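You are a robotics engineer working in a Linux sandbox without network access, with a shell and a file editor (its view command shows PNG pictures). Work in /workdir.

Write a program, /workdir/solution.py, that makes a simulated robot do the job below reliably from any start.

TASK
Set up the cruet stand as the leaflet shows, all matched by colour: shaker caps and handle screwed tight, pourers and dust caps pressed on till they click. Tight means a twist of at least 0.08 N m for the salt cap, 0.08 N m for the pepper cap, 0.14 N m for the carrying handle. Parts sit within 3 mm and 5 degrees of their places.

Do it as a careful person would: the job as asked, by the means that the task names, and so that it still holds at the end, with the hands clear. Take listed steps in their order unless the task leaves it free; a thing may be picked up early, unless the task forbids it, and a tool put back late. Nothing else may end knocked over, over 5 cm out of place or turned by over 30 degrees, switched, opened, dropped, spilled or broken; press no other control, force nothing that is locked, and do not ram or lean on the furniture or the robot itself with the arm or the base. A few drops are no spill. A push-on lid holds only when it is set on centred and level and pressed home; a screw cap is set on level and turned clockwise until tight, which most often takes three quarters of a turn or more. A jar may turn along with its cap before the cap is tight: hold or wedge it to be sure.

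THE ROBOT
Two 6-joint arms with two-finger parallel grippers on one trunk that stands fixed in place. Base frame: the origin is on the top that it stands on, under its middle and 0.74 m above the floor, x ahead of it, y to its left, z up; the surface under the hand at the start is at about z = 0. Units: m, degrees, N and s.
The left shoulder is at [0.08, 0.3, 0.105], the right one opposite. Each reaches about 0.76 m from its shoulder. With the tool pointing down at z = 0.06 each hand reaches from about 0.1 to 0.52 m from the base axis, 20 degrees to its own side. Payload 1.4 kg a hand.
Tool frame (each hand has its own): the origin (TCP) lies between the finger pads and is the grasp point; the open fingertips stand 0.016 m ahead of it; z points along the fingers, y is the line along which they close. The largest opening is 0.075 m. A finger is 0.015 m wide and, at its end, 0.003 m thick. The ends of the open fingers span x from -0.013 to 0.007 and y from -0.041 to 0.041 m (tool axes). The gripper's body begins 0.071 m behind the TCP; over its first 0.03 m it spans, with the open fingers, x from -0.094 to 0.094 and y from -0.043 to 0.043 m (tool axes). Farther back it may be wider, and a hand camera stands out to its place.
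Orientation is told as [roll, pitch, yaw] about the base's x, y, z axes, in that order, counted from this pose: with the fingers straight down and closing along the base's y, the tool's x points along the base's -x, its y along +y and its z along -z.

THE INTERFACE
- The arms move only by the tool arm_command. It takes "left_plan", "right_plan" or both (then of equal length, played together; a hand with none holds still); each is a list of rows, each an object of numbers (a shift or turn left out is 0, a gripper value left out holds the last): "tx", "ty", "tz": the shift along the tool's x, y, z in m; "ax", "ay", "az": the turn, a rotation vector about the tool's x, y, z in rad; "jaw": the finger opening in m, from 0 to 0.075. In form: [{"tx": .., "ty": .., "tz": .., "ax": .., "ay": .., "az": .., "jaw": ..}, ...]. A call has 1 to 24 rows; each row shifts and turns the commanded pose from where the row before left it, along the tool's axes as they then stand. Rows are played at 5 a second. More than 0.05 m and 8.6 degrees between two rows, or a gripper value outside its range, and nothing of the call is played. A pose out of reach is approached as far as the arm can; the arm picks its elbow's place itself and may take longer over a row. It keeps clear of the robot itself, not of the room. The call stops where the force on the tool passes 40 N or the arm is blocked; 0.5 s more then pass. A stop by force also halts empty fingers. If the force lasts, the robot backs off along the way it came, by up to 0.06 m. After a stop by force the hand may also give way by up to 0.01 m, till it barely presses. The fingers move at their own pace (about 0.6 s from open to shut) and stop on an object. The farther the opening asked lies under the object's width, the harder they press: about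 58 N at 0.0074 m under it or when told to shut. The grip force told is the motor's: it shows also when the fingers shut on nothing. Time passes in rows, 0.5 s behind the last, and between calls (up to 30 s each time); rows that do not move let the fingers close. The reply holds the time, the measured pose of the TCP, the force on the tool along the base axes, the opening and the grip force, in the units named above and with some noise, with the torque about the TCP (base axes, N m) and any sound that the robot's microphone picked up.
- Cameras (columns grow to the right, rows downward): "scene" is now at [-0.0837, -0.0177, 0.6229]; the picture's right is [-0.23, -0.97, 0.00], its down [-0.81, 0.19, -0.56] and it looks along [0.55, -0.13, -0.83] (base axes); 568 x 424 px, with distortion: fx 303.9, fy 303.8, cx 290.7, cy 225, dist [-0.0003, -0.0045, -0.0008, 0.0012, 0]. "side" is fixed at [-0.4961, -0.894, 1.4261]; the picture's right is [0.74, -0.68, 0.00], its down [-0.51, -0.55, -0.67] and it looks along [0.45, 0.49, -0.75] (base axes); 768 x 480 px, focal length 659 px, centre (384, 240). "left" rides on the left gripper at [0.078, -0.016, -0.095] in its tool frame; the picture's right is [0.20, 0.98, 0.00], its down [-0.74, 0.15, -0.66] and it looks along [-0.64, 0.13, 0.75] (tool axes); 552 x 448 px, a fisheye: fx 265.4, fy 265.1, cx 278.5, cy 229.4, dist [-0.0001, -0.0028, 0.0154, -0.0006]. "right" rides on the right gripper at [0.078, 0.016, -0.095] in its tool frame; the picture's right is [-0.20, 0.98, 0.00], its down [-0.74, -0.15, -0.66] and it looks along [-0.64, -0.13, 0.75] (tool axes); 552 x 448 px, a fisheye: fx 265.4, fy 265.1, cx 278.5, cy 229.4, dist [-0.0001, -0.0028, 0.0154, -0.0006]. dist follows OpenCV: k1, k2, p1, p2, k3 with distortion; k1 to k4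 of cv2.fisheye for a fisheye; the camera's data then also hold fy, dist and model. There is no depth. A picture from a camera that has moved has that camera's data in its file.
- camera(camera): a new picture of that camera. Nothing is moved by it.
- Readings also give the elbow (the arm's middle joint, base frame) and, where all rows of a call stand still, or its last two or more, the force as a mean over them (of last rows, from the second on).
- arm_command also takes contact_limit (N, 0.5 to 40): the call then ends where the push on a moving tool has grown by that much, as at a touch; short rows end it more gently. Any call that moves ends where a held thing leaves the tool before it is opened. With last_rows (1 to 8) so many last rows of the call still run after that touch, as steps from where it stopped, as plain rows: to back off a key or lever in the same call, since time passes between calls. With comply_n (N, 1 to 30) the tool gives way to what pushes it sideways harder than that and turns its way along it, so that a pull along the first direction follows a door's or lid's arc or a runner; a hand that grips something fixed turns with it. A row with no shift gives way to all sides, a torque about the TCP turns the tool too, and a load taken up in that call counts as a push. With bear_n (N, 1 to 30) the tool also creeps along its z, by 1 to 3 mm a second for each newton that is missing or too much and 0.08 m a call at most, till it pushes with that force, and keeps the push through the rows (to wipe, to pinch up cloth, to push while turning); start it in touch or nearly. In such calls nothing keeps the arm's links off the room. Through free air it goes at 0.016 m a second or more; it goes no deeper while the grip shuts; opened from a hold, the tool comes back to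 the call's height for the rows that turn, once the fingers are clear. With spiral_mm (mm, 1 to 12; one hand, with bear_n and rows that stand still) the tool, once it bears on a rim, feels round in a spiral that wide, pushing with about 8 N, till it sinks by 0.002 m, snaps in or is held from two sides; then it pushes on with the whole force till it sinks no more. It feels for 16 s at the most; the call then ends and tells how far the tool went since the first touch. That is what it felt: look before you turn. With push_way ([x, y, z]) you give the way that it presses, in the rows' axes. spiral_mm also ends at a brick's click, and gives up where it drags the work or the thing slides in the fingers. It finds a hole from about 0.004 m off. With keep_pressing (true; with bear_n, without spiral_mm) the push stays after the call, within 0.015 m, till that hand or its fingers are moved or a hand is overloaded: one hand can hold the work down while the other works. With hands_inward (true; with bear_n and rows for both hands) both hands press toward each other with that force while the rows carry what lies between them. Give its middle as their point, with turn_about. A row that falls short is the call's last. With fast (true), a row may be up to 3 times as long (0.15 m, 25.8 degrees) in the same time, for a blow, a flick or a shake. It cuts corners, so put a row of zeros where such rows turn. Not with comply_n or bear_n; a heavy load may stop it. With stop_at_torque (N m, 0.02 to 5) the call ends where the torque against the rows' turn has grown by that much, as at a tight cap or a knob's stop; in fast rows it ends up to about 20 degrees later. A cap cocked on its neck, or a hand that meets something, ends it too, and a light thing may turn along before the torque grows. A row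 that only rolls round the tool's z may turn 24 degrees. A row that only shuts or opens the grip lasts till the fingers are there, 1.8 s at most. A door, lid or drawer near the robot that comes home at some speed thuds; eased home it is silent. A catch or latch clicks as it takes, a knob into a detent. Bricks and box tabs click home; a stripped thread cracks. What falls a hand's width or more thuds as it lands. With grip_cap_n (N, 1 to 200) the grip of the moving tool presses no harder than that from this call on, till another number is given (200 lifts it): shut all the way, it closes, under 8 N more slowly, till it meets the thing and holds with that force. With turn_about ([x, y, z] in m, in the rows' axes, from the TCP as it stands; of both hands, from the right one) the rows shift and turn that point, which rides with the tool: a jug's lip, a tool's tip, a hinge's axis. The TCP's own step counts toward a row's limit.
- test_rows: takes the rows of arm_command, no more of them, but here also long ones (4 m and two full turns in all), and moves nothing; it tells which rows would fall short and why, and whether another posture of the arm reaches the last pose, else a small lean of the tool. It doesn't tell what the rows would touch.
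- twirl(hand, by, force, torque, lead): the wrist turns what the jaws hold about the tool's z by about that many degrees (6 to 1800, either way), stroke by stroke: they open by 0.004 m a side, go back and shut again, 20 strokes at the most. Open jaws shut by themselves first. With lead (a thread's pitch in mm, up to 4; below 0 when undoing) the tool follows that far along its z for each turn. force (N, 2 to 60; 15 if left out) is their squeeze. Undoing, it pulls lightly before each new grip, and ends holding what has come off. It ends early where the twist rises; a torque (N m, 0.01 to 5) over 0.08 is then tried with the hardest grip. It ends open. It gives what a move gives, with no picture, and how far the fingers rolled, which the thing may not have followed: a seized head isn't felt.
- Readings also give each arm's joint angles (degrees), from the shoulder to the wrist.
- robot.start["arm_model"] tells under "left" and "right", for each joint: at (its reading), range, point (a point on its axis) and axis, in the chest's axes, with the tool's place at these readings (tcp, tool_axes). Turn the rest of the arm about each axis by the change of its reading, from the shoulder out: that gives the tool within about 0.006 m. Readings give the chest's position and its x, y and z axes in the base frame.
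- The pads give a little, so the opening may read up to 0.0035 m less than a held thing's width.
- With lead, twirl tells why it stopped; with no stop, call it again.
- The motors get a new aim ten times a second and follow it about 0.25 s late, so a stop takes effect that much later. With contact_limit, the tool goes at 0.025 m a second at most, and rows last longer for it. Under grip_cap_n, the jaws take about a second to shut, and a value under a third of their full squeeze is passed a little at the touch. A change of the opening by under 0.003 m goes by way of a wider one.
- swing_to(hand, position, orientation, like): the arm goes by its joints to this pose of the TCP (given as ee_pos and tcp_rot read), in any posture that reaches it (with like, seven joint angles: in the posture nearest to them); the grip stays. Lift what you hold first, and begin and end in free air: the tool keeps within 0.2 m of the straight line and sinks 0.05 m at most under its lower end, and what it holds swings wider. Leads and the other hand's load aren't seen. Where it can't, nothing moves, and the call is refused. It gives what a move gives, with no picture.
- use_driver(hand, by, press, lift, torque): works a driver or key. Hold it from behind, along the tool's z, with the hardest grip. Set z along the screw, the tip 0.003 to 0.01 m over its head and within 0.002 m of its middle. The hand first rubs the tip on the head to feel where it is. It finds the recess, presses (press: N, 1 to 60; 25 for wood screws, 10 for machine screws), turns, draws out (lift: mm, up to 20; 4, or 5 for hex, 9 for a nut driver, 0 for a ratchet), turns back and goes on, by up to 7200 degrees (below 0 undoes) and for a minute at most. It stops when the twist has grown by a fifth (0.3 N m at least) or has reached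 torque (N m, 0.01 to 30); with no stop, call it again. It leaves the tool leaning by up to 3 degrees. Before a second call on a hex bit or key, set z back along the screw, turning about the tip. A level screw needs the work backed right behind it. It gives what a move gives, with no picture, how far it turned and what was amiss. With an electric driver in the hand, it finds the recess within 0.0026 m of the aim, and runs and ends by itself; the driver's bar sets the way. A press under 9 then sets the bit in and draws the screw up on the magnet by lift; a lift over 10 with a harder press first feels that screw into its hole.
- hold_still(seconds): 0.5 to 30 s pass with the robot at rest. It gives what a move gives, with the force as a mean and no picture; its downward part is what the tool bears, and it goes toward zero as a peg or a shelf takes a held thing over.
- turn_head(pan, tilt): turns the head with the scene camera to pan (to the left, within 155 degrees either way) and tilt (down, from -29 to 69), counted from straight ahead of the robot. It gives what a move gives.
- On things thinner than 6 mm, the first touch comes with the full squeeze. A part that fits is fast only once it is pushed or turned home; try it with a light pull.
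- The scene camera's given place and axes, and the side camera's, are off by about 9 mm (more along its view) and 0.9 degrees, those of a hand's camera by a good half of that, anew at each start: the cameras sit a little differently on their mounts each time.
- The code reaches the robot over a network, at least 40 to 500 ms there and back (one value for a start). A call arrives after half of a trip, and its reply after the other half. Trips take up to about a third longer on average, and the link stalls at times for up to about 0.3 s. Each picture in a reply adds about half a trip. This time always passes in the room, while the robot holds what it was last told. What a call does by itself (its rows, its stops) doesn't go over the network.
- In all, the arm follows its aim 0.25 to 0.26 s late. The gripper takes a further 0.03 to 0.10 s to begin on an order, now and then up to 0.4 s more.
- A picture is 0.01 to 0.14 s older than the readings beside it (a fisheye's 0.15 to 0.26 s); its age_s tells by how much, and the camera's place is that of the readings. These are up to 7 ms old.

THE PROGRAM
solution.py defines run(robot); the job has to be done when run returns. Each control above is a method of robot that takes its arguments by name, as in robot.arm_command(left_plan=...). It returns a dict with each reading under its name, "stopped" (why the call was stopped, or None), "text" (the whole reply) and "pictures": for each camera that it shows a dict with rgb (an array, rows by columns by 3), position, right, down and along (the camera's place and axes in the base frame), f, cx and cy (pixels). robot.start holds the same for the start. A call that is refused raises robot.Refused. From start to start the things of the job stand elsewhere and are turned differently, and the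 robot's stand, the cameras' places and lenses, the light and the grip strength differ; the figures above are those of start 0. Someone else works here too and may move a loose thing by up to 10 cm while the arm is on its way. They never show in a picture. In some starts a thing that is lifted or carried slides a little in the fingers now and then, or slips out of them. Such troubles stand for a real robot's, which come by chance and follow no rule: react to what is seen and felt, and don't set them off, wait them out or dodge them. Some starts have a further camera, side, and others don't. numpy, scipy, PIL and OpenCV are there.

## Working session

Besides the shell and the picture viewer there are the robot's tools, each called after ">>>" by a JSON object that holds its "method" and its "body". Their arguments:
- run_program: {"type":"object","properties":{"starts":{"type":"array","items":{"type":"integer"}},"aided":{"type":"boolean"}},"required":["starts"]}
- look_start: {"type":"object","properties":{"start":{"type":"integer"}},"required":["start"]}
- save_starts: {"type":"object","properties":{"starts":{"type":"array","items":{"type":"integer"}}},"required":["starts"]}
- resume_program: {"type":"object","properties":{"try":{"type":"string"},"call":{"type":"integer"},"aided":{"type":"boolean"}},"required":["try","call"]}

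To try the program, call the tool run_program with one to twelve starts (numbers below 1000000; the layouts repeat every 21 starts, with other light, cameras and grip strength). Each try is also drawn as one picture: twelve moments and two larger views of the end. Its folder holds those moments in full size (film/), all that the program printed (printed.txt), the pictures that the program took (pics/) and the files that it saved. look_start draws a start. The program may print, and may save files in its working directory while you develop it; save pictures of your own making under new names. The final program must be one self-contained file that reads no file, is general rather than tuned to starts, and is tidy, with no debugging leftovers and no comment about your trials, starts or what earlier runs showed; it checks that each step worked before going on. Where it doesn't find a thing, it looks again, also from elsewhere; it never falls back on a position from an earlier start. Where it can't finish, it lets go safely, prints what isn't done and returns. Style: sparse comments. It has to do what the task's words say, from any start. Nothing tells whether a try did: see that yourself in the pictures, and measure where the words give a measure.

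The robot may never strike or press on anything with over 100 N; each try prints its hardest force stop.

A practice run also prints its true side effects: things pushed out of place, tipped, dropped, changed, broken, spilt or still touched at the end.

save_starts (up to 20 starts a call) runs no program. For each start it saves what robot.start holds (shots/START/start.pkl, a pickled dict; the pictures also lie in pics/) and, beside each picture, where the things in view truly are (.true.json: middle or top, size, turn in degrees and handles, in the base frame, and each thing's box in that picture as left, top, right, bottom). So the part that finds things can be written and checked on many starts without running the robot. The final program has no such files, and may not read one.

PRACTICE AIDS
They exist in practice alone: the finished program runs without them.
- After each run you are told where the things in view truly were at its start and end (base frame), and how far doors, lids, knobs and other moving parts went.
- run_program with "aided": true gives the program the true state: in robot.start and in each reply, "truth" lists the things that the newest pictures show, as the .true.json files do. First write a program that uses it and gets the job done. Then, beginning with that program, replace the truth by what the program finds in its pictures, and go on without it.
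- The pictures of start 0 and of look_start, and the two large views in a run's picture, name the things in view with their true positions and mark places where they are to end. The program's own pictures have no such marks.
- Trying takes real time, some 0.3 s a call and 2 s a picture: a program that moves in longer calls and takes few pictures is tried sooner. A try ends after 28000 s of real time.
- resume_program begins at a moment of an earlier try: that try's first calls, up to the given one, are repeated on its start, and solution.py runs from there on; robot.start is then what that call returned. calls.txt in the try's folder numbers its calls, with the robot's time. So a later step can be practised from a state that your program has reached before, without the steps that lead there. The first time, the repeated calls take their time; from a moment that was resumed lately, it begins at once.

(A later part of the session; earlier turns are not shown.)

```bash
cd /workdir; cat src/bench.py src/plan.py
```

```text
# ---- The robot at its table: looking, and finding free ways

class Bench:
    CEILING = 0.235

    def __init__(self, robot):
        self.robot, self.belief, self.arms = robot, Belief(), []
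        self.arms = [Arm(self, side) for side in ('left', 'right')]
        self.head = Body(self.belief)
        self.board = Body(self.belief, board_shape(), 'board')
        self.base = Body(self.belief, base_shape(), 'base')
        self.base.colour = WHITE
        self.things, self.views = [], []
        self.ceiling, self.clicks = self.CEILING, 0
        self.random = np.random.default_rng(0)

    def call(self, name, **arguments):
        try:
            reply = getattr(self.robot, name)(**arguments)
        except self.robot.Refused as refusal:
            raise Refusal(f'{name} was refused: {refusal}') from None
        heard = str(reply.get('heard'))
        self.clicks += heard.count('snap') + heard.count('click') - heard.count('pop')
        for arm in self.arms if name != 'camera' else ():
            arm.take(reply)
        return reply

    def other(self, arm):
        return self.arms[arm is self.arms[0]]

    def scene(self):
        return [body for body in [self.board, self.base] + self.things if body.known()]

    def on_board(self, P, margin=0.0):
        return np.all(np.abs(apply(inv(self.board.pose()), P)[..., :2]) < vec(0.165, 0.43) - margin, -1)

    def floor(self, P, shape=None):
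        """The height of the table, the board or the base under each point of a shape."""
        if not self.board.known():
            return np.full(P.shape[:-1], BOARD_TOP)
        on_base = np.all(np.abs(apply(inv(self.base.pose()), P)[..., :2]) < (0.075, 0.1), -1) & (shape is not self.base.shape)
        return self.board.pose()[2, 3] + BOARD_TOP * self.on_board(P) + BASE_TOP * on_base

    def resting(self, shape, R, point):
        """The pose of a shape that is turned by R and let down with its middle over the point."""
        T = pose(point - R @ shape.middle, R)
        P = apply(T, shape.corners)
        return raised(T, np.max(self.floor(P, shape) - P[:, 2]))

    def turn_head(self, pan, tilt):
        self.call('turn_head', pan=pan, tilt=tilt)
        self.head.local = None

    def views_from(self, *arms):
        """New pictures from the hands' cameras and, for None, from the head's."""
        time.sleep(0.35)
        pictures = []
        for arm in arms:
            name = arm.side if arm else 'scene'
            pictures.append(Picture(self.call('camera', camera=name)['pictures'][name]))
            if arm:
                arm.moved_to(arm.chain.ik(pictures[-1].given @ inv(arm.mount))[0])
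            elif not self.head.known():
                self.head.put(pictures[-1].given, spread(7, 8, 0.7, 0.7))
        return [self.view(picture, arm) for picture, arm in zip(pictures, arms)]

    def view(self, picture, arm):
        shapes = [(PALM, a.pose()) for a in self.arms] + [(f.shape, f.pose()) for a in self.arms for f in a.fingers]
        shapes += [(MAST, np.eye(4))] + [(PEDESTAL, pose(a.chain.foot)) for a in self.arms]
        balls = []
        for a in self.arms:
            rest = a.balls(a.posture())[2 * len(FINGER_BALLS) + len(PALM_BALLS):]
            balls += [rest[6:] if a is arm else rest + (0, 0, 0, 0.002), [(*(a.chain.foot - (0, 0, z)), 0.058) for z in (0, 0.06)]]
        return View(picture, arm.camera if arm else self.head, shapes, np.vstack(balls))

    def look(self, *cameras, thing=None, guesses=()):
        """Correct the estimate by new pictures. Of the guesses at where a thing has got to, the one that fits best is taken."""
        views = self.views_from(*cameras)
        before, best = self.belief.save(), None
        for guess in (None, *guesses):
            self.belief.restore(before)
            if guess:
                thing.put(*guess)
            sightings = self.agree(views)
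            score = quality([s for s in sightings if s.body is thing])
            if best is None or score > best[0] + 0.03:
                best = score, sightings, self.belief.save()
            trace('      guess', thing and thing.name, '%.2f' % score, level=2)
            if best[0] > 0.7:
                break
        self.belief.restore(best[2])
        self.keep(views)
        return best[1]

    def agree(self, views):
        """Align with the views; where one does not fit, doubt the arm that took it and then leave it out."""
        before = self.belief.save()
        for doubt in (0.6, 2.0, None):
            sightings = self.belief.align(views, self.scene(), self.scene())
            poor = [v for v in views if quality([s for s in sightings if s.view is v]) < 0.36]
            if not poor:
                return sightings
            self.belief.restore(before)
            for view in poor if doubt else ():
                (view.camera.carrier or view.camera).loosen(spread(4, 4, 1, 1) * doubt)
        views = [v for v in views if v not in poor]
        return self.belief.align(views, self.scene(), self.scene())

    def keep(self, views):
        for view in views:
            view.freeze(self.board)
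        self.views = (self.views + views)[-8:]

    def clearance(self, arm, q, jaw, moved=(), spare=(), now=True, droop=0.0):
        """Least distance of the arm at each posture from everything, and the same with some grace for what may be near.
        Unless it is for now, the hand counts as empty and the other arm as parked. A load may hang lower by droop."""
        hand, (links, link_radii), T = arm.hand_balls(jaw), arm.link_balls(q), arm.chain.fk(q)
        if arm.load and now:
            skin = apply(arm.load.local, arm.load.skin) - droop * arm.pose()[2, :3]
            hand = np.vstack([np.c_[skin, np.zeros(len(skin))], hand])
        P = np.concatenate([apply(T, hand[:, :3]), links], 1)
        radii = np.r_[hand[:, 3], link_radii]
        hard = P[..., 2] - radii
        hard[:, :len(hand)] -= self.ceiling
        soft = hard + 0.012
        poses = dict(moved)
        obstacles = [(b.shape, poses.get(b, b.pose()), b in spare or b is self.board) for b in self.scene() if b in poses or not b.rides_on(arm)]
        obstacles += [(MAST, np.eye(4), False)] + [(PEDESTAL, pose(a.chain.foot), False) for a in self.arms]
        for shape, M, near in obstacles:
            L = (P - M[:3, 3]) @ M[:3, :3]
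            close = np.all((L > shape.low - 0.03 - radii[:, None]) & (L < shape.high + 0.03 + radii[:, None]), -1)
            if shape is PEDESTAL and np.allclose(M[:3, 3], arm.chain.foot):
                close[:, len(hand):] = False
            d = shape.distance(L[close]) - np.broadcast_to(radii, close.shape)[close]
            hard[close], soft[close] = np.minimum(hard[close], d), np.minimum(soft[close], d + 0.008 * near)
        rest = [(P[:, :len(hand):3], radii[:len(hand):3], links[:, :8], link_radii[:8]),
                (P[:, len(hand) - 1:len(hand)], radii[len(hand) - 1:len(hand)], links[:, :9], link_radii[:9])]
        other, some = self.other(arm), (radii > 0.0065) | (np.arange(len(radii)) % 4 == 0)
        for posture in [other.posture()] + other.ahead if now else [self.rest_posture(other)]:
            balls = other.balls(posture)
            balls = np.vstack([balls[:2 * len(FINGER_BALLS):5], balls[2 * len(FINGER_BALLS):]])
            rest.append((P[:, some], radii[some] + 0.022, balls[None, :, :3], balls[:, 3]))
        apart, freedom = np.min([ball_gap(*pair) for pair in rest], 0).clip(max=0.03), arm.freedom(q, jaw)
        return np.min([hard.min(1), apart, freedom], 0), np.min([soft.min(1), apart, freedom + 0.008], 0)

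    def exits(self, arm, q):
        """Postures above and behind q, by which a way may leave it or reach it."""
        T = arm.chain.fk(q)
        back = unit((arm.chain.foot - T[:3, 3]) * (1, 1, 0))
        shifts = [rise * UP + retreat * back for rise in (0.03, 0.06, 0.1, 0.15, 0.2) for retreat in (0, 0.06, 0.12)]
        return arm.eased([pose(shift) @ T for shift in shifts + [-0.05 * T[:3, 2], 0.05 * back]])

    def route(self, arm, goal, widening=0.2):
        """The shortest way to the goal posture, through a net of postures, that keeps clear of everything."""
        ends, jaw = np.array([arm.posture(), goal]), arm.width
        tips, room = arm.chain.fk(ends)[:, :3, 3], self.clearance(arm, ends, jaw, droop=0.012)[0]
        most_tilt = arm.load and tilt_of(arm.chain.fk(ends) @ arm.load.local).max() + 27

        def free(q):
            T = arm.chain.fk(q)
            away = norm(T[:, None, :3, 3] - tips, axis=2) + 0.1 * np.abs(q[:, None] - ends).max(2)
            clear = self.clearance(arm, q, jaw, droop=0.012)[0] >= np.minimum((np.minimum(room, 0.012) - 0.002 + widening * away).min(1), 0.02)
            return clear & (tilt_of(T @ arm.load.local) <= most_tilt) if arm.load else clear

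        share = self.random.uniform(-0.2, 1.2, (120, 1))
        high = ends[0] + share * (goal - ends[0]) + self.random.normal(0, 0.25, (120, 6))
        high[:, 1:4] = np.radians(self.random.uniform((-50, 50, 10), (25, 125, 85), (120, 3)))
        stops = np.vstack([*self.exits(arm, ends[0]), *self.exits(arm, goal), high[arm.chain.margin(high) > 5]])
        stops = np.vstack([ends, stops[free(stops)][:70]])
        P = arm.chain.fk(stops)[:, :3, 3]
        lengths = norm(P[:, None] - P, axis=2) + 0.05 * np.abs(stops[:, None] - stops).sum(2) + 0.03
        legs = {}
        for _ in range(500):
            before, way, here = dijkstra(lengths, indices=1, return_predecessors=True)[1], [], 0
            while here != 1:
                there = before[here]
                if there < 0:
                    return self.route(arm, goal, widening / 3) if widening > 0.03 else None
                if (here, there) not in legs:
                    steps = np.abs(stops[there] - stops[here]) @ vec(0.5, 0.5, 0.5, 0.3, 0.2, 0.12) / 0.012
                    legs[here, there] = np.linspace(stops[here], stops[there], 3 + int(steps))
                    if not (free(legs[here, there][1::6]).all() and free(legs[here, there]).all()):
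                        lengths[here, there] = lengths[there, here] = 0
                        break
                way.append(legs[here, there])
                here = there
            else:
                return way
        return None

    def open_to(self, arm, jaw):
        if abs(jaw - arm.width) > 0.003:
            if self.clearance(arm, arm.posture()[None], jaw)[0][0] < 0.003:
                self.rise(arm)
            arm.set_jaw(jaw)

    def travel(self, arm, goal, insist=True):
        """Go to the goal posture; if there is no way, get the other arm out of it."""
        paths, other = self.route(arm, goal), self.other(arm)
        if paths is None and insist and not other.grip and not self.parked(other):
            self.travel(other, self.rest_posture(other), False)
            paths = self.route(arm, goal)
        if paths is None:
            raise Trouble(f'the {arm.side} arm finds no free way')
        self.drive(arm, paths)

    def drive(self, arm, paths):
        arm.follow(paths, 0.7 if arm.load else 1.0)
        for again in (True, False):
            off = np.degrees(np.abs(arm.posture() - paths[-1][-1]).max())
            if off < 3.5:
                return
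            if off > 12 or not again:
                raise Trouble(f'the {arm.side} arm was stopped on its way')
            arm.anchor()
            arm.follow([np.array([arm.posture(), paths[-1][-1]])], 0.4)

    def rise(self, arm):
        """Straight up until the fingers are above everything that may stand on the table."""
        T = arm.pose()
        arm.pass_through([raised(T, dz) for dz in np.arange(0.02, self.CEILING + 0.06 - T[2, 3], 0.02)], 1.0)

    def rest_posture(self, arm):
        return np.radians([20 * arm.outward, -32, 78, 92, 0, 0])

    def parked(self, arm):
        return np.degrees(np.abs(arm.posture() - self.rest_posture(arm)).max()) < 8

    def park(self, arm):
        if not self.parked(arm):
            self.travel(arm, self.rest_posture(arm))

    def viewpoints(self, arm, points, distance, elevation, through=(), unlike=()):
        """The best postures from which the hand's camera sees the points, about that far and that steeply."""
        n, target, random, other = 12000, points.mean(0), self.random, self.other(arm)
        shapes = [(b.shape, inv(b.pose())) for b in self.scene() + other.fingers if b not in through] + [(PALM, inv(other.pose()))]
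        own = [(f.shape, pose((0, -sign * arm.OPEN / 2, 0))) for f, sign in zip(arm.fingers, (1, -1))] + [(PALM, np.eye(4))]
        links = other.balls(other.posture())[2 * len(FINGER_BALLS) + len(PALM_BALLS):]

        def rank(q):
            T = arm.chain.fk(q)
            eyes, P = apply(T, arm.camera.local[:3, 3]), apply(inv(T), points)
            rays, way = unit(apply(inv(arm.camera.local), P)), unit(target - eyes)
            hidden = (rays[..., 2] < 0.58) | (np.abs(rays[..., 1]) > 0.71)
            for shape, M in own:
                hidden |= shape.hides(apply(M, arm.camera.local[:3, 3]), apply(M, P.reshape(-1, 3)), 0.003).reshape(hidden.shape)
            for k, point in enumerate(points):
                hidden[:, k] |= passes(point, eyes, links[:, :3], links[:, 3])
                for shape, M in shapes:
                    hidden[:, k] |= shape.hides(apply(M, point), apply(M, eyes))
            cost = 6 * hidden.mean(1) + 2.5 * np.abs(np.log(norm(target - eyes, axis=1) / distance)) + 0.15 * np.abs(q - arm.posture()).sum(1)
            cost += ((np.degrees(np.arcsin(-way[:, 2])) - elevation) / 22) ** 2 + 4 * (1 - rays.mean(1) @ vec(0, -0.26, 0.966))
            for eye in unlike:
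                cost += 4 * (way @ unit(target - eye)) ** 2
            best = np.argsort(cost)[:250]
            return q[best[self.clearance(arm, q[best], arm.OPEN)[0] > 0.02]]

        R = rotz(random.uniform(0, 360, n)) @ roty(90 + np.clip(elevation + random.normal(0, 15, n), 8, 88)) @ rotz(random.uniform(0, 360, n))
        eyes = target - R[..., 2] * distance * random.uniform(0.9, 1.8, (n, 1))
        q, margins = arm.chain.ik(pose(eyes, R @ roty(random.uniform(-35, 35, n)) @ rotx(random.uniform(-40, 5, n))) @ inv(arm.camera.local))
        q = q[margins > 5][:1200]
        for step in (6, 3, 0):
            q = rank(q)[:20] if len(q) else q
            if len(q) and step:
                near = np.repeat(q, 400 // len(q), 0)
                near += np.radians(step) * random.normal(size=near.shape)
                q = np.vstack([q, near[arm.chain.margin(near) > 5]])
        return q

    def peer(self, arm, points, distance, elevation, **wishes):
        self.open_to(arm, arm.OPEN)
        for farther in (1, 1.2, 1.5):
            for q in self.viewpoints(arm, points, distance * farther, elevation, **wishes)[:1]:
                paths = self.route(arm, q)
                if paths:
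                    self.drive(arm, paths)
                    return True
            trace('   no viewpoint', arm.side, farther)
        return False


def ball_gap(A, a, B, b):
    square = np.sum(A * A, -1)[:, :, None] + np.sum(B * B, -1)[:, None] - 2 * A @ np.swapaxes(B, 1, 2)
    return (np.sqrt(np.maximum(square, 0)) - a[:, None] - b).min((1, 2))


def around(point, radius, height=0.0):
    return point + np.vstack([circle(radius, z, n=6) for z in (-height, height)] + [np.zeros(3)])


# ---- Choosing a grasp

STANDOFF = 0.04


def backed(T, distance):
    return T @ pose(-distance * UP)


def rotation(deg):
    return pose(R=rotz(deg))


def rate(bench, arm, thing, T, holds, jaw, lift, leeway=0.0):
    """The cost of holding the thing at pose T by each of the holds; inf where that can't be done."""
    tools = T @ holds
    q, margins = arm.chain.ik(np.stack([tools, backed(tools, STANDOFF), raised(tools, lift)]))
    cost = np.full(len(tools), np.inf)
    ok = np.flatnonzero((margins[0] > 3 - leeway) & (margins.min(0) > 2 - leeway))
    if len(ok):
        there = bench.clearance(arm, q[:2, ok].reshape(-1, 6), jaw, {thing: T}, [thing], False)
        above = bench.clearance(arm, q[2, ok], jaw, {thing: raised(T, lift)}, [thing], False)
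        hard, soft = [np.minimum(a.reshape(2, -1).min(0), b) for a, b in zip(there, above)]
        strain = 1.5 * ramp(margins.min(0)[ok], 10, 2) + 0.3 * np.abs(q[0, ok, 4]) + 0.15 * np.abs(q[0, ok, 5])
        cost[ok] = np.where(hard > 0.0008 - 0.002 * leeway, strain + 4 * ramp(soft, 0.016, 0.002) ** 2 + 3 * ramp(hard, 0.0008, -0.002), np.inf)
    return cost


def best_hold(bench, arm, grip, thing, T, wide=True, lift=0.03):
    """The least cost of holding the thing at pose T by the grip, and that hold in the thing's frame."""
    azimuths = grip.azimuths()
    if grip.period == 180:
        azimuths = np.add.outer(azimuths, (0, -20, 20, -35, 35)).ravel()
    elif not grip.period:
        azimuths = azimuths + np.degrees(np.arctan2(T[2, 1], T[2, 0]))
    cost = rate(bench, arm, thing, T, grip.tools(azimuths), grip.opening(wide), lift)
    cost += np.abs(wrap(azimuths, grip.period)) / 30 if grip.period else 0
    return cost.min() + 3 * ramp(norm(T[:2, 3] - arm.chain.foot[:2]), 0.5, 0.8), grip.tools(azimuths[cost.argmin()])


def best_spin(bench, arm, T, lift):
    """How the held thing is best turned about its axis to be set down at T."""
    thing = arm.load
    flat = thing.symmetry == 90 or thing.symmetry == 180 and tilt_of(T) > 45
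    spins = rotation(np.arange(0, 360, thing.symmetry if flat else 7.5))
    cost = rate(bench, arm, thing, T, spins @ inv(thing.local), arm.grip.opening(False), lift, 1.5)
    if cost.min() == np.inf:
        raise Trouble(f'the {thing.name} cannot be set down as it is held')
    return spins[cost.argmin()]


def ways_to_hold(bench, thing, grips):
    ways = [(grip.cost + 1.5 * thing.tried.count((arm, grip)), arm, grip) for arm in bench.arms for grip in grips]
    return sorted(ways, key=lambda way: way[0])


def plan_grasp(bench, thing, grips, goal=None, lift=0.0):
    """The cheapest arm, grip and hold by which to take the thing and, if there is a goal, to set it down there."""
    best = (np.inf,)
    for cost, arm, grip in ways_to_hold(bench, thing, grips):
        if cost < best[0]:
            pick, hold = best_hold(bench, arm, grip, thing, thing.pose())
            cost += pick
            if cost < best[0] and goal is not None:
                cost += best_hold(bench, arm, grip, thing, goal, False, lift)[0]
            if cost < best[0]:
                best = cost, arm, grip, hold
    return best[1:]


def free_places(bench, thing, attitudes):
    """Poses in which the thing can rest on the board: for each attitude, the freest place before each arm."""
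    spots = np.c_[grid(0.39, 0.03), np.zeros(27 ** 2)]
    spots = apply(bench.board.pose(), spots[(np.abs(spots[:, 0] + 0.02) < 0.11) & (np.abs(spots[:, 1]) > 0.1)])
    for R in attitudes:
        poses = np.array([bench.resting(thing.shape, R, spot) for spot in spots])
        P = apply(poses, thing.skin).reshape(-1, 3)
        room = [b.shape.distance(apply(inv(b.pose()), P)) for b in bench.scene() if b not in (thing, bench.board)]
        room += [norm((P - apply(bench.board.pose(), vec(x, y, 0) / 1000))[:, :2], axis=1) - 0.016 for x, y in HOLDERS]
        room = np.where(bench.on_board(P, 0.015), np.min(room, 0), -1).reshape(len(spots), -1).min(1)
        for arm in bench.arms:
            worth = np.minimum(room, 0.07) - 0.15 * np.abs(norm(spots[:, :2] - arm.chain.foot[:2], axis=1) - 0.3)
            worth[np.sign(spots[:, 1] - bench.board.pose()[1, 3]) != arm.outward] = -1
            if room[worth.argmax()] > 0.02:
                yield poses[worth.argmax()]


def plan_regrasp(bench, thing, goal, lift):
    """The first of the cheapest series of moves, by way of free places, that gets the thing to the goal."""
    ways, places = ways_to_hold(bench, thing, thing.grips), list(free_places(bench, thing, thing.attitudes(30)))
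    own = np.array([way[0] for way in ways]) + 4

    def costs(T, *how):
        return np.array([best_hold(bench, arm, grip, thing, T, *how)[0] for _, arm, grip in ways])

    there, last = np.array([costs(T) for T in places]).reshape(-1, len(ways)), costs(goal, False, lift)
    onward = last
    for _ in range(3):
        total = there + (there + own + onward).min(1, keepdims=True)
        onward = np.minimum(last, total.min(0, initial=np.inf))
    total = total + own + costs(thing.pose())
    if total.min(initial=np.inf) == np.inf:
        raise Trouble(f'the {thing.name} cannot be grasped where it lies')
    place, way = np.unravel_index(total.argmin(), total.shape)
    _, arm, grip = ways[way]
    return arm, grip, best_hold(bench, arm, grip, thing, thing.pose())[1], places[place]


def plan_stroke(bench, seat, grips):
    """The arm, grip and tool pose (from the seat, at no height) that begin the longest clockwise stroke, and its angle."""
    best = (0,)
    for cost, arm, grip in ways_to_hold(bench, seat.thing, grips):
        holds = grip.tools(yaw_of(seat.miss()) * bool(grip.period) - np.arange(0, 360, 10))
        costs = np.tile(rate(bench, arm, seat.thing, seat.level(), inv(rotation(yaw_of(seat.miss()))) @ holds, grip.opening(), 0.0), 2)
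        for start in (0, 1, 17, 18, 19, 35) if grip.period else range(36):
            run = costs[start:start + (5 if grip.period else 20)]
            count = np.argmin(np.r_[run < 4.5, False])
            worth = count > 1 and 10 + count - 2 * cost - 2 * run[:count].mean() - abs(wrap(start, 18)) * bool(grip.period)
            if worth > best[0]:
                best = worth, arm, grip, holds[start], 10 * (count - 1)
    if len(best) == 1:
        raise Trouble(f'there is no room to turn the {seat.thing.name}')
    return best[1:]
```

```bash
cd /workdir; cat src/find.py; cat src/main.py src/x7.py
```

```text
# ---- Finding the things

def blueness(s):
    """From -1 to 1, whether what the outline encloses is blue rather than black."""
    picture, rim, depth = s.view.picture, s.colours != PLAIN, max(2, s.body.girth * s.scale / 4)
    inner, outer = [np.log(picture.sample((s.uv + d * s.n)[None, rim], picture.rgb)[0] + 8) @ vec(-1, 0, 1) for d in (-depth, depth)]
    return 2 * ramp(np.percentile(inner, 80) - 0.5 * np.median(outer), 0.25, 0.5) - 1


def uprightness(s):
    """From -1 to 1, whether a cap is turned as assumed: a shaker cap has six dots on top, a dust cap a dark hole below."""
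    picture, thing, T = s.view.picture, s.body, inv(s.view.pose()) @ s.body.pose()
    facing = -unit(T[:3, 3]) @ T[:3, 2]

    def rings(radius):
        P = circle(radius, thing.shape.high[2] * (facing > 0), n=36) + np.c_[grid(1.5, 0.75), np.zeros(25)][:, None] / s.scale
        return np.log(picture.sample(picture.project(apply(T, P)), picture.rgb).sum(-1) + 60)

    if thing.kind == 'cap':
        light = rings(0.0068) * (1 if thing.colour == DARK else -1)
        dots = light - (np.roll(light, 3, 1) + np.roll(light, -3, 1)) / 2
        top = ramp(np.sort(dots.reshape(-1, 6, 6), 1)[:, 1].max(), 0.04, 0.11)
    else:
        top = ramp(np.percentile(rings(0.0053) - rings(0.001), 30, 1).max(), 0.24, 0.1)
    return np.sign(facing) * ramp(abs(facing), 0.3, 0.55) * ramp(s.scale, 550, 850) * (2 * top - 1)


def likeness(s):
    thing = s.body
    value = min(s.support, thing.good + 0.02) if isinstance(thing.carrier, Thing) else 0.55 * s.support + 0.45 * s.contrast
    if thing.colour in (BLUE, DARK) and np.any(s.colours != PLAIN):
        value += 0.3 * min(blueness(s) * (1 if thing.colour == BLUE else -1), 0)
    return value + (0.15 * uprightness(s) if 'cap' in thing.kind else 0)


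def convincing(s):
    thing = s.body
    clear = uprightness(s) > 0.5 if 'cap' in thing.kind else thing.girth * s.scale > 6
    return clear and s.share > 0.6 and thing.fit > thing.good and likeness(s) > thing.good - 0.08


def peaks(response, radii, count, least):
    """The highest spots of a half-resolution image, as pixels of the full one."""
    rows, columns = np.indices(response.shape)
    for _ in range(count):
        row, column = np.unravel_index(response.argmax(), response.shape)
        if response[row, column] > least:
            yield 2.0 * vec(column, row), response[row, column]
        response = response * (np.hypot(rows - row, columns - column) > radii[row, column])


class Finder:
    def __init__(self, bench, seats):
        self.bench, self.belief, self.base = bench, bench.belief, bench.base
        self.seats = {seat.thing: seat for seat in seats}
        self.things = sorted(self.seats, key=lambda thing: (thing.kind == 'handle', -thing.girth))
        self.sure, self.fresh = set(), list(bench.arms)

    def update(self, *suspects):
        """Look round until each thing has been seen well, by the head and then by a hand."""
        bench = self.bench
        bench.views = []
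        for thing in self.things:
            thing.loosen(spread(1.5, 0, 0, 2) * (thing.carrier is bench.board))
            if not thing.known() or thing in suspects:
                self.sure.discard(thing)
                thing.fit = 0.0
        for camera in self.vantages():
            self.examine(bench.views_from(camera)[0], camera is not None)
            unsure = [thing for thing in self.things if thing not in self.sure and (thing.kind == 'handle' or not thing.known())]
            bench.ceiling = max([thing.shape.high[2] + 0.033 for thing in unsure], default=0)
        for thing in self.things:
            if thing not in self.sure and thing.fit < thing.good:
                thing.local = None
        bench.ceiling = max([thing.shape.high[2] + 0.033 for thing in self.things if not thing.known()], default=0)
        bench.turn_head(0, 60)

    def lost(self):
        return [thing for thing in [self.base] + self.things if not thing.known()]

    def vantages(self):
        bench = self.bench
        for pan in (0, -45, 45):
            if not pan or self.lost():
                bench.turn_head(pan, 60)
                yield None
        while self.fresh and self.base.known():
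            arm = self.fresh.pop(0)
            for offset, distance in (((0, 0.12, 0.03), 0.34), ((-0.06, 0.25, 0.03), 0.28)):
                yield from self.visit(around(apply(self.base.pose(), vec(*offset) * (1, arm.outward, 1)), 0.06), distance, 50)
        spots = [vec(x, side * y, 0.03) for x, y in ((0.25, 0.45), (0.08, 0.52), (0.2, 0.15), (0.42, 0.35), (0.42, 0.1), (0.05, 0.15)) for side in (-1, 1)]
        visits = dict.fromkeys(self.things, 0)
        while self.base.known():
            waiting = [thing for thing in self.things if thing.known() and thing not in self.sure and visits[thing] < 3]
            if self.lost() and spots and not any(thing.kind == 'handle' or thing.fit < thing.good for thing in waiting):
                yield from self.visit(around(spots.pop(0), 0.06), 0.3, 50)
            elif waiting:
                thing = max(waiting, key=lambda thing: (thing.kind == 'handle', thing.fit < thing.good, -visits[thing]))
                eyes = [view.pose()[:3, 3] for view in bench.views[-1:] if visits[thing]]
                lying = 'cap' in thing.kind and 60 < tilt_of(thing.pose()) < 120
                eyes = [thing.centre() + np.cross(thing.pose()[:3, 2], UP)] if lying else eyes
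                visits[thing] += 1
                trace('visit', thing.name, thing.centre() * 1000)
                yield from self.visit(apply(thing.pose(), thing.skin[::len(thing.skin) // 12]), 0.15 + 1.2 * thing.shape.radius, 35 if lying else 50, through=[thing], unlike=eyes)
            else:
                break

    def visit(self, points, distance, elevation, **wishes):
        bench = self.bench
        for arm in sorted(bench.arms, key=lambda arm: norm(points.mean(0) - arm.chain.foot)):
            try:
                bench.park(bench.other(arm))
                if bench.peer(arm, points, distance, elevation, **wishes):
                    yield arm
                    return
            except Trouble as trouble:
                print(trouble)

    def examine(self, view, by_hand):
        bench, belief = self.bench, self.belief
        if not self.base.known() and not self.find_base(view):
            return
        seen = bench.agree([view]) or [s.judge() for s in belief.sightings([view], bench.scene(), bench.scene())]
        if not bench.views:
            self.find_base(view)
        seen = {s.body: s for s in seen if s.share > 0.5}
        self.sure -= {body for body, s in seen.items() if not plausible(s)}
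        doubtful = [thing for thing in self.things if not thing.known() or thing not in self.sure and (thing in seen or thing.fit < thing.good + 0.1)]
        guesses = [[(thing.pose(), thing.carrier)] if thing.known() else [] for thing in doubtful]
        for thing in doubtful:
            thing.local = None
        for thing, guess in zip(doubtful, guesses):
            self.search(thing, view, guess)
        for s in bench.agree([view]):
            if by_hand and s.body in self.things and convincing(s) and belief.sightings(bench.views, [s.body], bench.scene()):
                self.sure.add(s.body)
        bench.keep([view])
        trace('examined', finder=self)

    def find_base(self, view):
        """The base is known by its white top and the colours in its pockets."""
        bench, base, best = self.bench, self.base, (0.5, None)
        felts = [(apply(seat.local, vec(0.008, 0, 0)), seat.thing.colour) for seat in self.seats.values() if seat.host is base and not seat.pitch]
        known = [base.pose()] if base.known() else []
        for T in known + self.sketches(view, base, [rotz(yaw) for yaw in range(0, 180, 12)])[:4]:
            saved = self.belief.save()
            base.put(T, spread(8, 0.3, 0.1, 5))
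            sightings = self.belief.align([view], [base], [b for b in bench.scene() if b.rides_on(base)])
            for turned in (base.pose(), base.pose() @ rotation(180)) if sightings else ():
                uv = view.picture.project(apply(inv(view.pose()) @ turned, np.array([at for at, _ in felts])))
                match = np.mean([view.picture.sample(uv[None], view.picture.colour(colour))[0, k] for k, (_, colour) in enumerate(felts)])
                best = max(best, (0.7 * sightings[0].support + 0.3 * match, turned), key=lambda pair: pair[0])
            self.belief.restore(saved)
        trace('base %.2f' % best[0])
        if best[1] is None or known and np.all(np.less(gap(known[0], best[1]), (0.008, 4))):
            return False
        if not known:
            bench.board.put(best[1] @ inv(BASE_ON_BOARD), spread(10, 0.5, 0.05, 2))
        base.put(best[1], spread(3, 0.2, 0.05, 1), bench.board)
        return True

    def search(self, thing, view, guesses):
        """Put the thing where it fits this view and the earlier ones best, if it fits anywhere."""
        bench, belief, seat = self.bench, self.belief, self.seats[thing]
        others = [b for b in self.things if b.known()]
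        guesses = [(T, carrier if carrier.known() else bench.board) for T, carrier in guesses]
        if seat.host.known() and thing.tried:
            guesses.append((seat.pose() @ pose(seat.rest * UP), seat.host))
        poses = self.handle_sketches(view, thing) if thing.kind == 'handle' else self.sketches(view, thing, thing.attitudes(15))
        thing.fit, best = thing.good - 0.1, None
        for T, carrier in guesses + [(T, bench.board) for T in poses[:6]]:
            saved, sigma = belief.save(), self.doubt(thing, T) if carrier is bench.board else spread(1.5, 4, 3, 5)
            thing.put(T, sigma, carrier)
            sightings = belief.align(bench.views[-4:] + [view], [thing], bench.scene())
            weights = [np.sqrt(min(s.w.sum(), 60)) * s.share for s in sightings]
            score = np.dot(weights, [likeness(s) for s in sightings]) / (sum(weights) + 0.3) - self.rarity(thing, thing.pose())
            score += 0.02 * (sum(map(plausible, sightings)) - 1)
            trace('      try', thing.name, thing.centre() * 1000, 't%.0f' % tilt_of(thing.pose()), '%.2f' % score, np.round([likeness(s) for s in sightings], 2), level=2)
            room = min([b.shape.distance(apply(inv(b.pose()), thing.centre()[None]))[0] for b in others if b is not carrier], default=1)
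            if score > thing.fit + 0.01 and room > 0:
                thing.fit, best = score, (thing.pose(), sigma, carrier)
            belief.restore(saved)
        if best:
            thing.put(*best)

    def rarity(self, thing, T):
        """How much better than any other a pose must fit: things mostly stand as they last stood, on or beside the board."""
        off = np.abs(apply(inv(self.bench.board.pose()) @ T, thing.shape.middle)[:2]) - (0.2, 0.46)
        fallen = {'cap': (0, 0.03, 0.12, 0.12, 0.02), 'handle': (0, 0, 0.02, 0, 0)}.get(thing.kind, (0, 0.12, 0.12, 0.12, 0.08))
        odd = 0.035 * (T[:3, 2] @ thing.axis < 0.7) if thing.tried else np.interp(tilt_of(T), (0, 20, 70, 130, 170), fallen)
        return odd + 0.8 * norm(np.maximum(off, 0)) * (thing.kind != 'handle')

    def doubt(self, thing, T):
        """How far off the pose of a thing that has just been found may be."""
        P, board = apply(T, thing.skin), self.bench.board.pose()
        holders = apply(board, np.c_[HOLDERS, np.zeros(len(HOLDERS))] / 1000)
        uneven = np.ptp(self.bench.floor(P)) > 0.005 or norm((P[:, None] - holders)[..., :2], axis=2).min() < 0.015
        if abs(wrap(tilt_of(T), 180)) < 5:
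            return spread(5, 2.5, 1, 10) if uneven else spread(5, 0.2, 0.1, 10)
        return spread(5, 3, 8, 10) if uneven or abs(tilt_of(T) - 91) > 5 else spread(5, 0.7, 1.5, 10)

    def within_reach(self, P):
        feet = np.min([norm((P - arm.chain.foot)[..., :2], axis=-1) for arm in self.bench.arms], 0)
        ahead = apply(inv(self.bench.board.pose()), P)[..., 0] if self.bench.board.known() else 0
        return (feet > 0.075) & (feet < 0.65) & (P[..., 0] > -0.05) & (np.abs(P[..., 1]) < 0.8) & (ahead < 0.155)

    def unexplained(self, view, bodies, height=0.0):
        """At half resolution: where the pixels' rays come down to a height, and which meet neither the robot nor the bodies."""
        eye = view.pose()
        rays, drop = view.picture.all_rays() @ eye[:3, :3].T, max(eye[2, 3] - height, 0.02)
        P = eye[:3, 3] + rays * (drop / np.maximum(-rays[..., 2:], drop))
        free = view.shows(P.reshape(-1, 3), bodies).reshape(P.shape[:2])
        return P, cv2.erode(free.astype(np.float32), np.ones((3, 3)))

    def seeds(self, view, thing):
        """Pixels where the thing's colour stands out in a patch of its size."""
        family = {BLUE, DARK} if thing.colour in (BLUE, DARK) else {thing.colour}
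        akin = [b for b in self.things if b.known() and b.colour in family]
        P, free = self.unexplained(view, akin, BOARD_TOP + thing.shape.middle[2])
        for seat in self.seats.values() if thing is not self.base else ():
            if seat.host is self.base and (seat.thing.colour in family or DARK in family and not seat.pitch):
                mouth = apply(inv(view.pose()) @ seat.pose(), rectangle(0.026, 0.026, seat.depth))
                cv2.fillConvexPoly(free, (view.picture.project(mouth) / 2).astype(np.int32), 0)
        colour = view.picture.colour(thing.colour)[::2, ::2] * free
        size = thing.girth * view.picture.focal[0] / np.maximum(norm(P - view.pose()[:3, 3], axis=-1), 0.05) / 2
        levels = np.array([blur(colour, 0.7 * 2 ** (k / 2)) for k in range(12)])
        level = np.clip(np.round(2 * np.log2(size / 1.2)), 0, 9).astype(int)
        response = np.take_along_axis(levels[:-2] - levels[2:], level[None], 0)[0] * self.within_reach(P)
        return [uv for uv, _ in peaks(response, 1.5 * size, 4, 0.06)]

    def along_ray(self, view, uv, shape, R):
        eye = view.pose()
        ray, height = eye[:3, :3] @ view.picture.rays(uv), shape.middle[2]
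        for _ in range(3):
            T = self.bench.resting(shape, R, eye[:3, 3] + ray * (height - eye[2, 3]) / ray[2])
            height = apply(T, shape.middle)[2]
        return T

    def sketches(self, view, thing, attitudes):
        """Resting poses in which the thing's outline roughly encloses its colour, the best first."""
        rated, others = [], [body for body in self.bench.scene() if not body.rides_on(thing)]
        for uv in self.seeds(view, thing):
            floor = self.bench.floor(around(apply(self.along_ray(view, uv, thing.shape, np.eye(3)), thing.shape.middle), 0.025))
            leaning = [rotz(yaw) @ roty(30) for yaw in range(0, 360, 45)] * int(np.ptp(floor) > 0.005 and thing is not self.base)
            kinds = {}
            for R in attitudes + leaning:
                T = self.along_ray(view, uv, thing.shape, R)
                s = Sighting(view, thing.shape, T, others)
                if np.sum(s.colours != PLAIN) > 5 and s.share > 0.4:
                    size = thing.girth * s.scale
                    shifts = grid(0.8 * size, max(1, size / 5))
                    contrast = np.subtract(*s.place(T).colouring(shifts, max(1.5, size / 7)))
                    kinds.setdefault(round(float(tilt_of(T))), []).append((contrast.max(), uv + shifts[contrast.argmax()], R))
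            for contrast, at, R in [max(kind, key=lambda sketch: sketch[0]) for kind in kinds.values()]:
                T = self.along_ray(view, at, thing.shape, R)
                rated.append((contrast - (thing is not self.base and 2 * self.rarity(thing, T)), T))
        return [T for contrast, T in sorted(rated, key=lambda sketch: -sketch[0]) if contrast > 0.15]

    def handle_sketches(self, view, thing):
        """Poses with the foot on a glinting spot amid wood, the rod along a streak and the ring on more glints, the best first."""
        picture, back, bench = view.picture, inv(view.pose()), self.bench
        P, free = self.unexplained(view, [b for b in bench.scene() if b is not bench.board], 0.018)
        L = apply(inv(bench.board.pose()), P)
        free *= (L[..., 0] < 0.145) & (norm(L[..., None, :2] - np.divide(HOLDERS, 1000), axis=-1).min(-1) > 0.017)
        free *= blur(picture.colour(RED)[::2, ::2] + picture.colour(GREEN)[::2, ::2], 2) < 0.3
        xx, xy, yy = cv2.split(picture.texture(3)[::2, ::2])
        wood = blur(picture.colour(WOOD)[::2, ::2] * free, 6) / (blur(free, 6) + 0.1)
        glint = (xx + yy - np.hypot(xx - yy, 2 * xy)) * ramp(wood, 0.3, 0.6) * free * self.within_reach(P)
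        a = np.radians(np.arange(15, 360, 30))
        ring = np.c_[0.023 * np.sin(a), 0 * a, 0.176 + 0.023 * np.cos(a)], np.c_[np.cos(a), 0 * a, -np.sin(a)]
        rod = np.outer(np.linspace(0.03, 0.145, 10), UP), np.tile(UP, (10, 1))

        def evidence(T, part, weight):
            uv, on = [picture.project(apply(back @ T, part[0] + d * part[1])) for d in (0, 1e-3)]
            across, along = picture.grain(uv, unit(on - uv)[..., ::-1] * (1, -1), 1.5)
            shown = picture.sample(uv / 2, free) * picture.covers(uv)
            return np.mean(shown * ramp(across + weight * along, 0.3 + 0.25 * weight, 0.65 + 0.25 * weight) + 0.35 * (1 - shown), -1)

        rated = []
        for uv, strength in peaks(glint, np.full(glint.shape, 7), 12, 0.25):
            for R, step in ((np.eye(3), 15), (rotx(92), 2)):
                foot = self.along_ray(view, uv, Shape().round(9.7, 9.7, 0, 18.5), R)
                T = pose(apply(foot, 0.009 * UP) + np.c_[grid(0.004, 0.002), np.zeros(25)][:, None], rotz(np.arange(0, 360, step)) @ R)
                T = T.reshape(-1, 4, 4) @ pose(-0.009 * UP)
                worth = (0.3 + 0.7 * evidence(T, rod, -1)) * evidence(T, ring, 0.7) * ramp(strength, 0, 0.6)
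                rated.append((worth.max(), T[worth.argmax()]))
        rated.sort(key=lambda sketch: -sketch[0])
        trace('      handle', [round(float(worth), 2) for worth, _ in rated[:5]], level=2, rated=rated)
        return [T for worth, T in rated if worth > 0.27]


def run(robot):
    cv2.setNumThreads(1)
    robot = hook(robot)  # trace(
    job = Job(robot)
    DEV['job'] = job  # trace(
    try:
        job.work()
    except Trouble as trouble:
        print(trouble)
    finally:
        job.finish()
        robot.save()  # trace(


def run(robot):
    """drop tests"""
    cv2.setNumThreads(1)
    robot = hook(robot); job = DEV['job'] = Job(robot); b = job.bench
    rng = np.random.default_rng(int(abs(robot.start['left_ee_pos'][2] * 1e7 + robot.start['head pan, tilt'][0] * 1e3)))
    drive, dropped = Bench.drive, set()

    def faulty(self, arm, paths):
        t = arm.load
        if t and t.name not in dropped:
            dropped.add(t.name); path = np.vstack(paths); n = max(2, int(len(path) * rng.uniform(0.1, 0.9)))
            arm.follow([path[:n]], 0.7)
            trace('DROP', t.name, t.pose()[:3, 3] * 1000)
            robot.arm_command(**{arm.side + '_plan': [{'jaw': min(arm.width + 0.008, 0.075)}]})
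            robot.hold_still(seconds=1.0)
            arm.set_jaw(0, t.squeeze)
            return drive(self, arm, [path[n - 1:]])
        return drive(self, arm, paths)
    Bench.drive = faulty
    job.screw = lambda seat: None
    try:
        job.prepare(); job.finder.update(); side = rng.integers(2)
        for seat in job.seats[side:10:2] + job.seats[10:]:
            try:
                if not isinstance(seat.host, Thing) or job.finder.seats[seat.host].done:
                    job.complete(seat)
            except Trouble as trouble:
                print('GIVEN UP', trouble); trace('GIVEN UP'); job.recover()
    except Exception:
        traceback.print_exc(file=DEV['out'])
    finally:
        robot.save()
```

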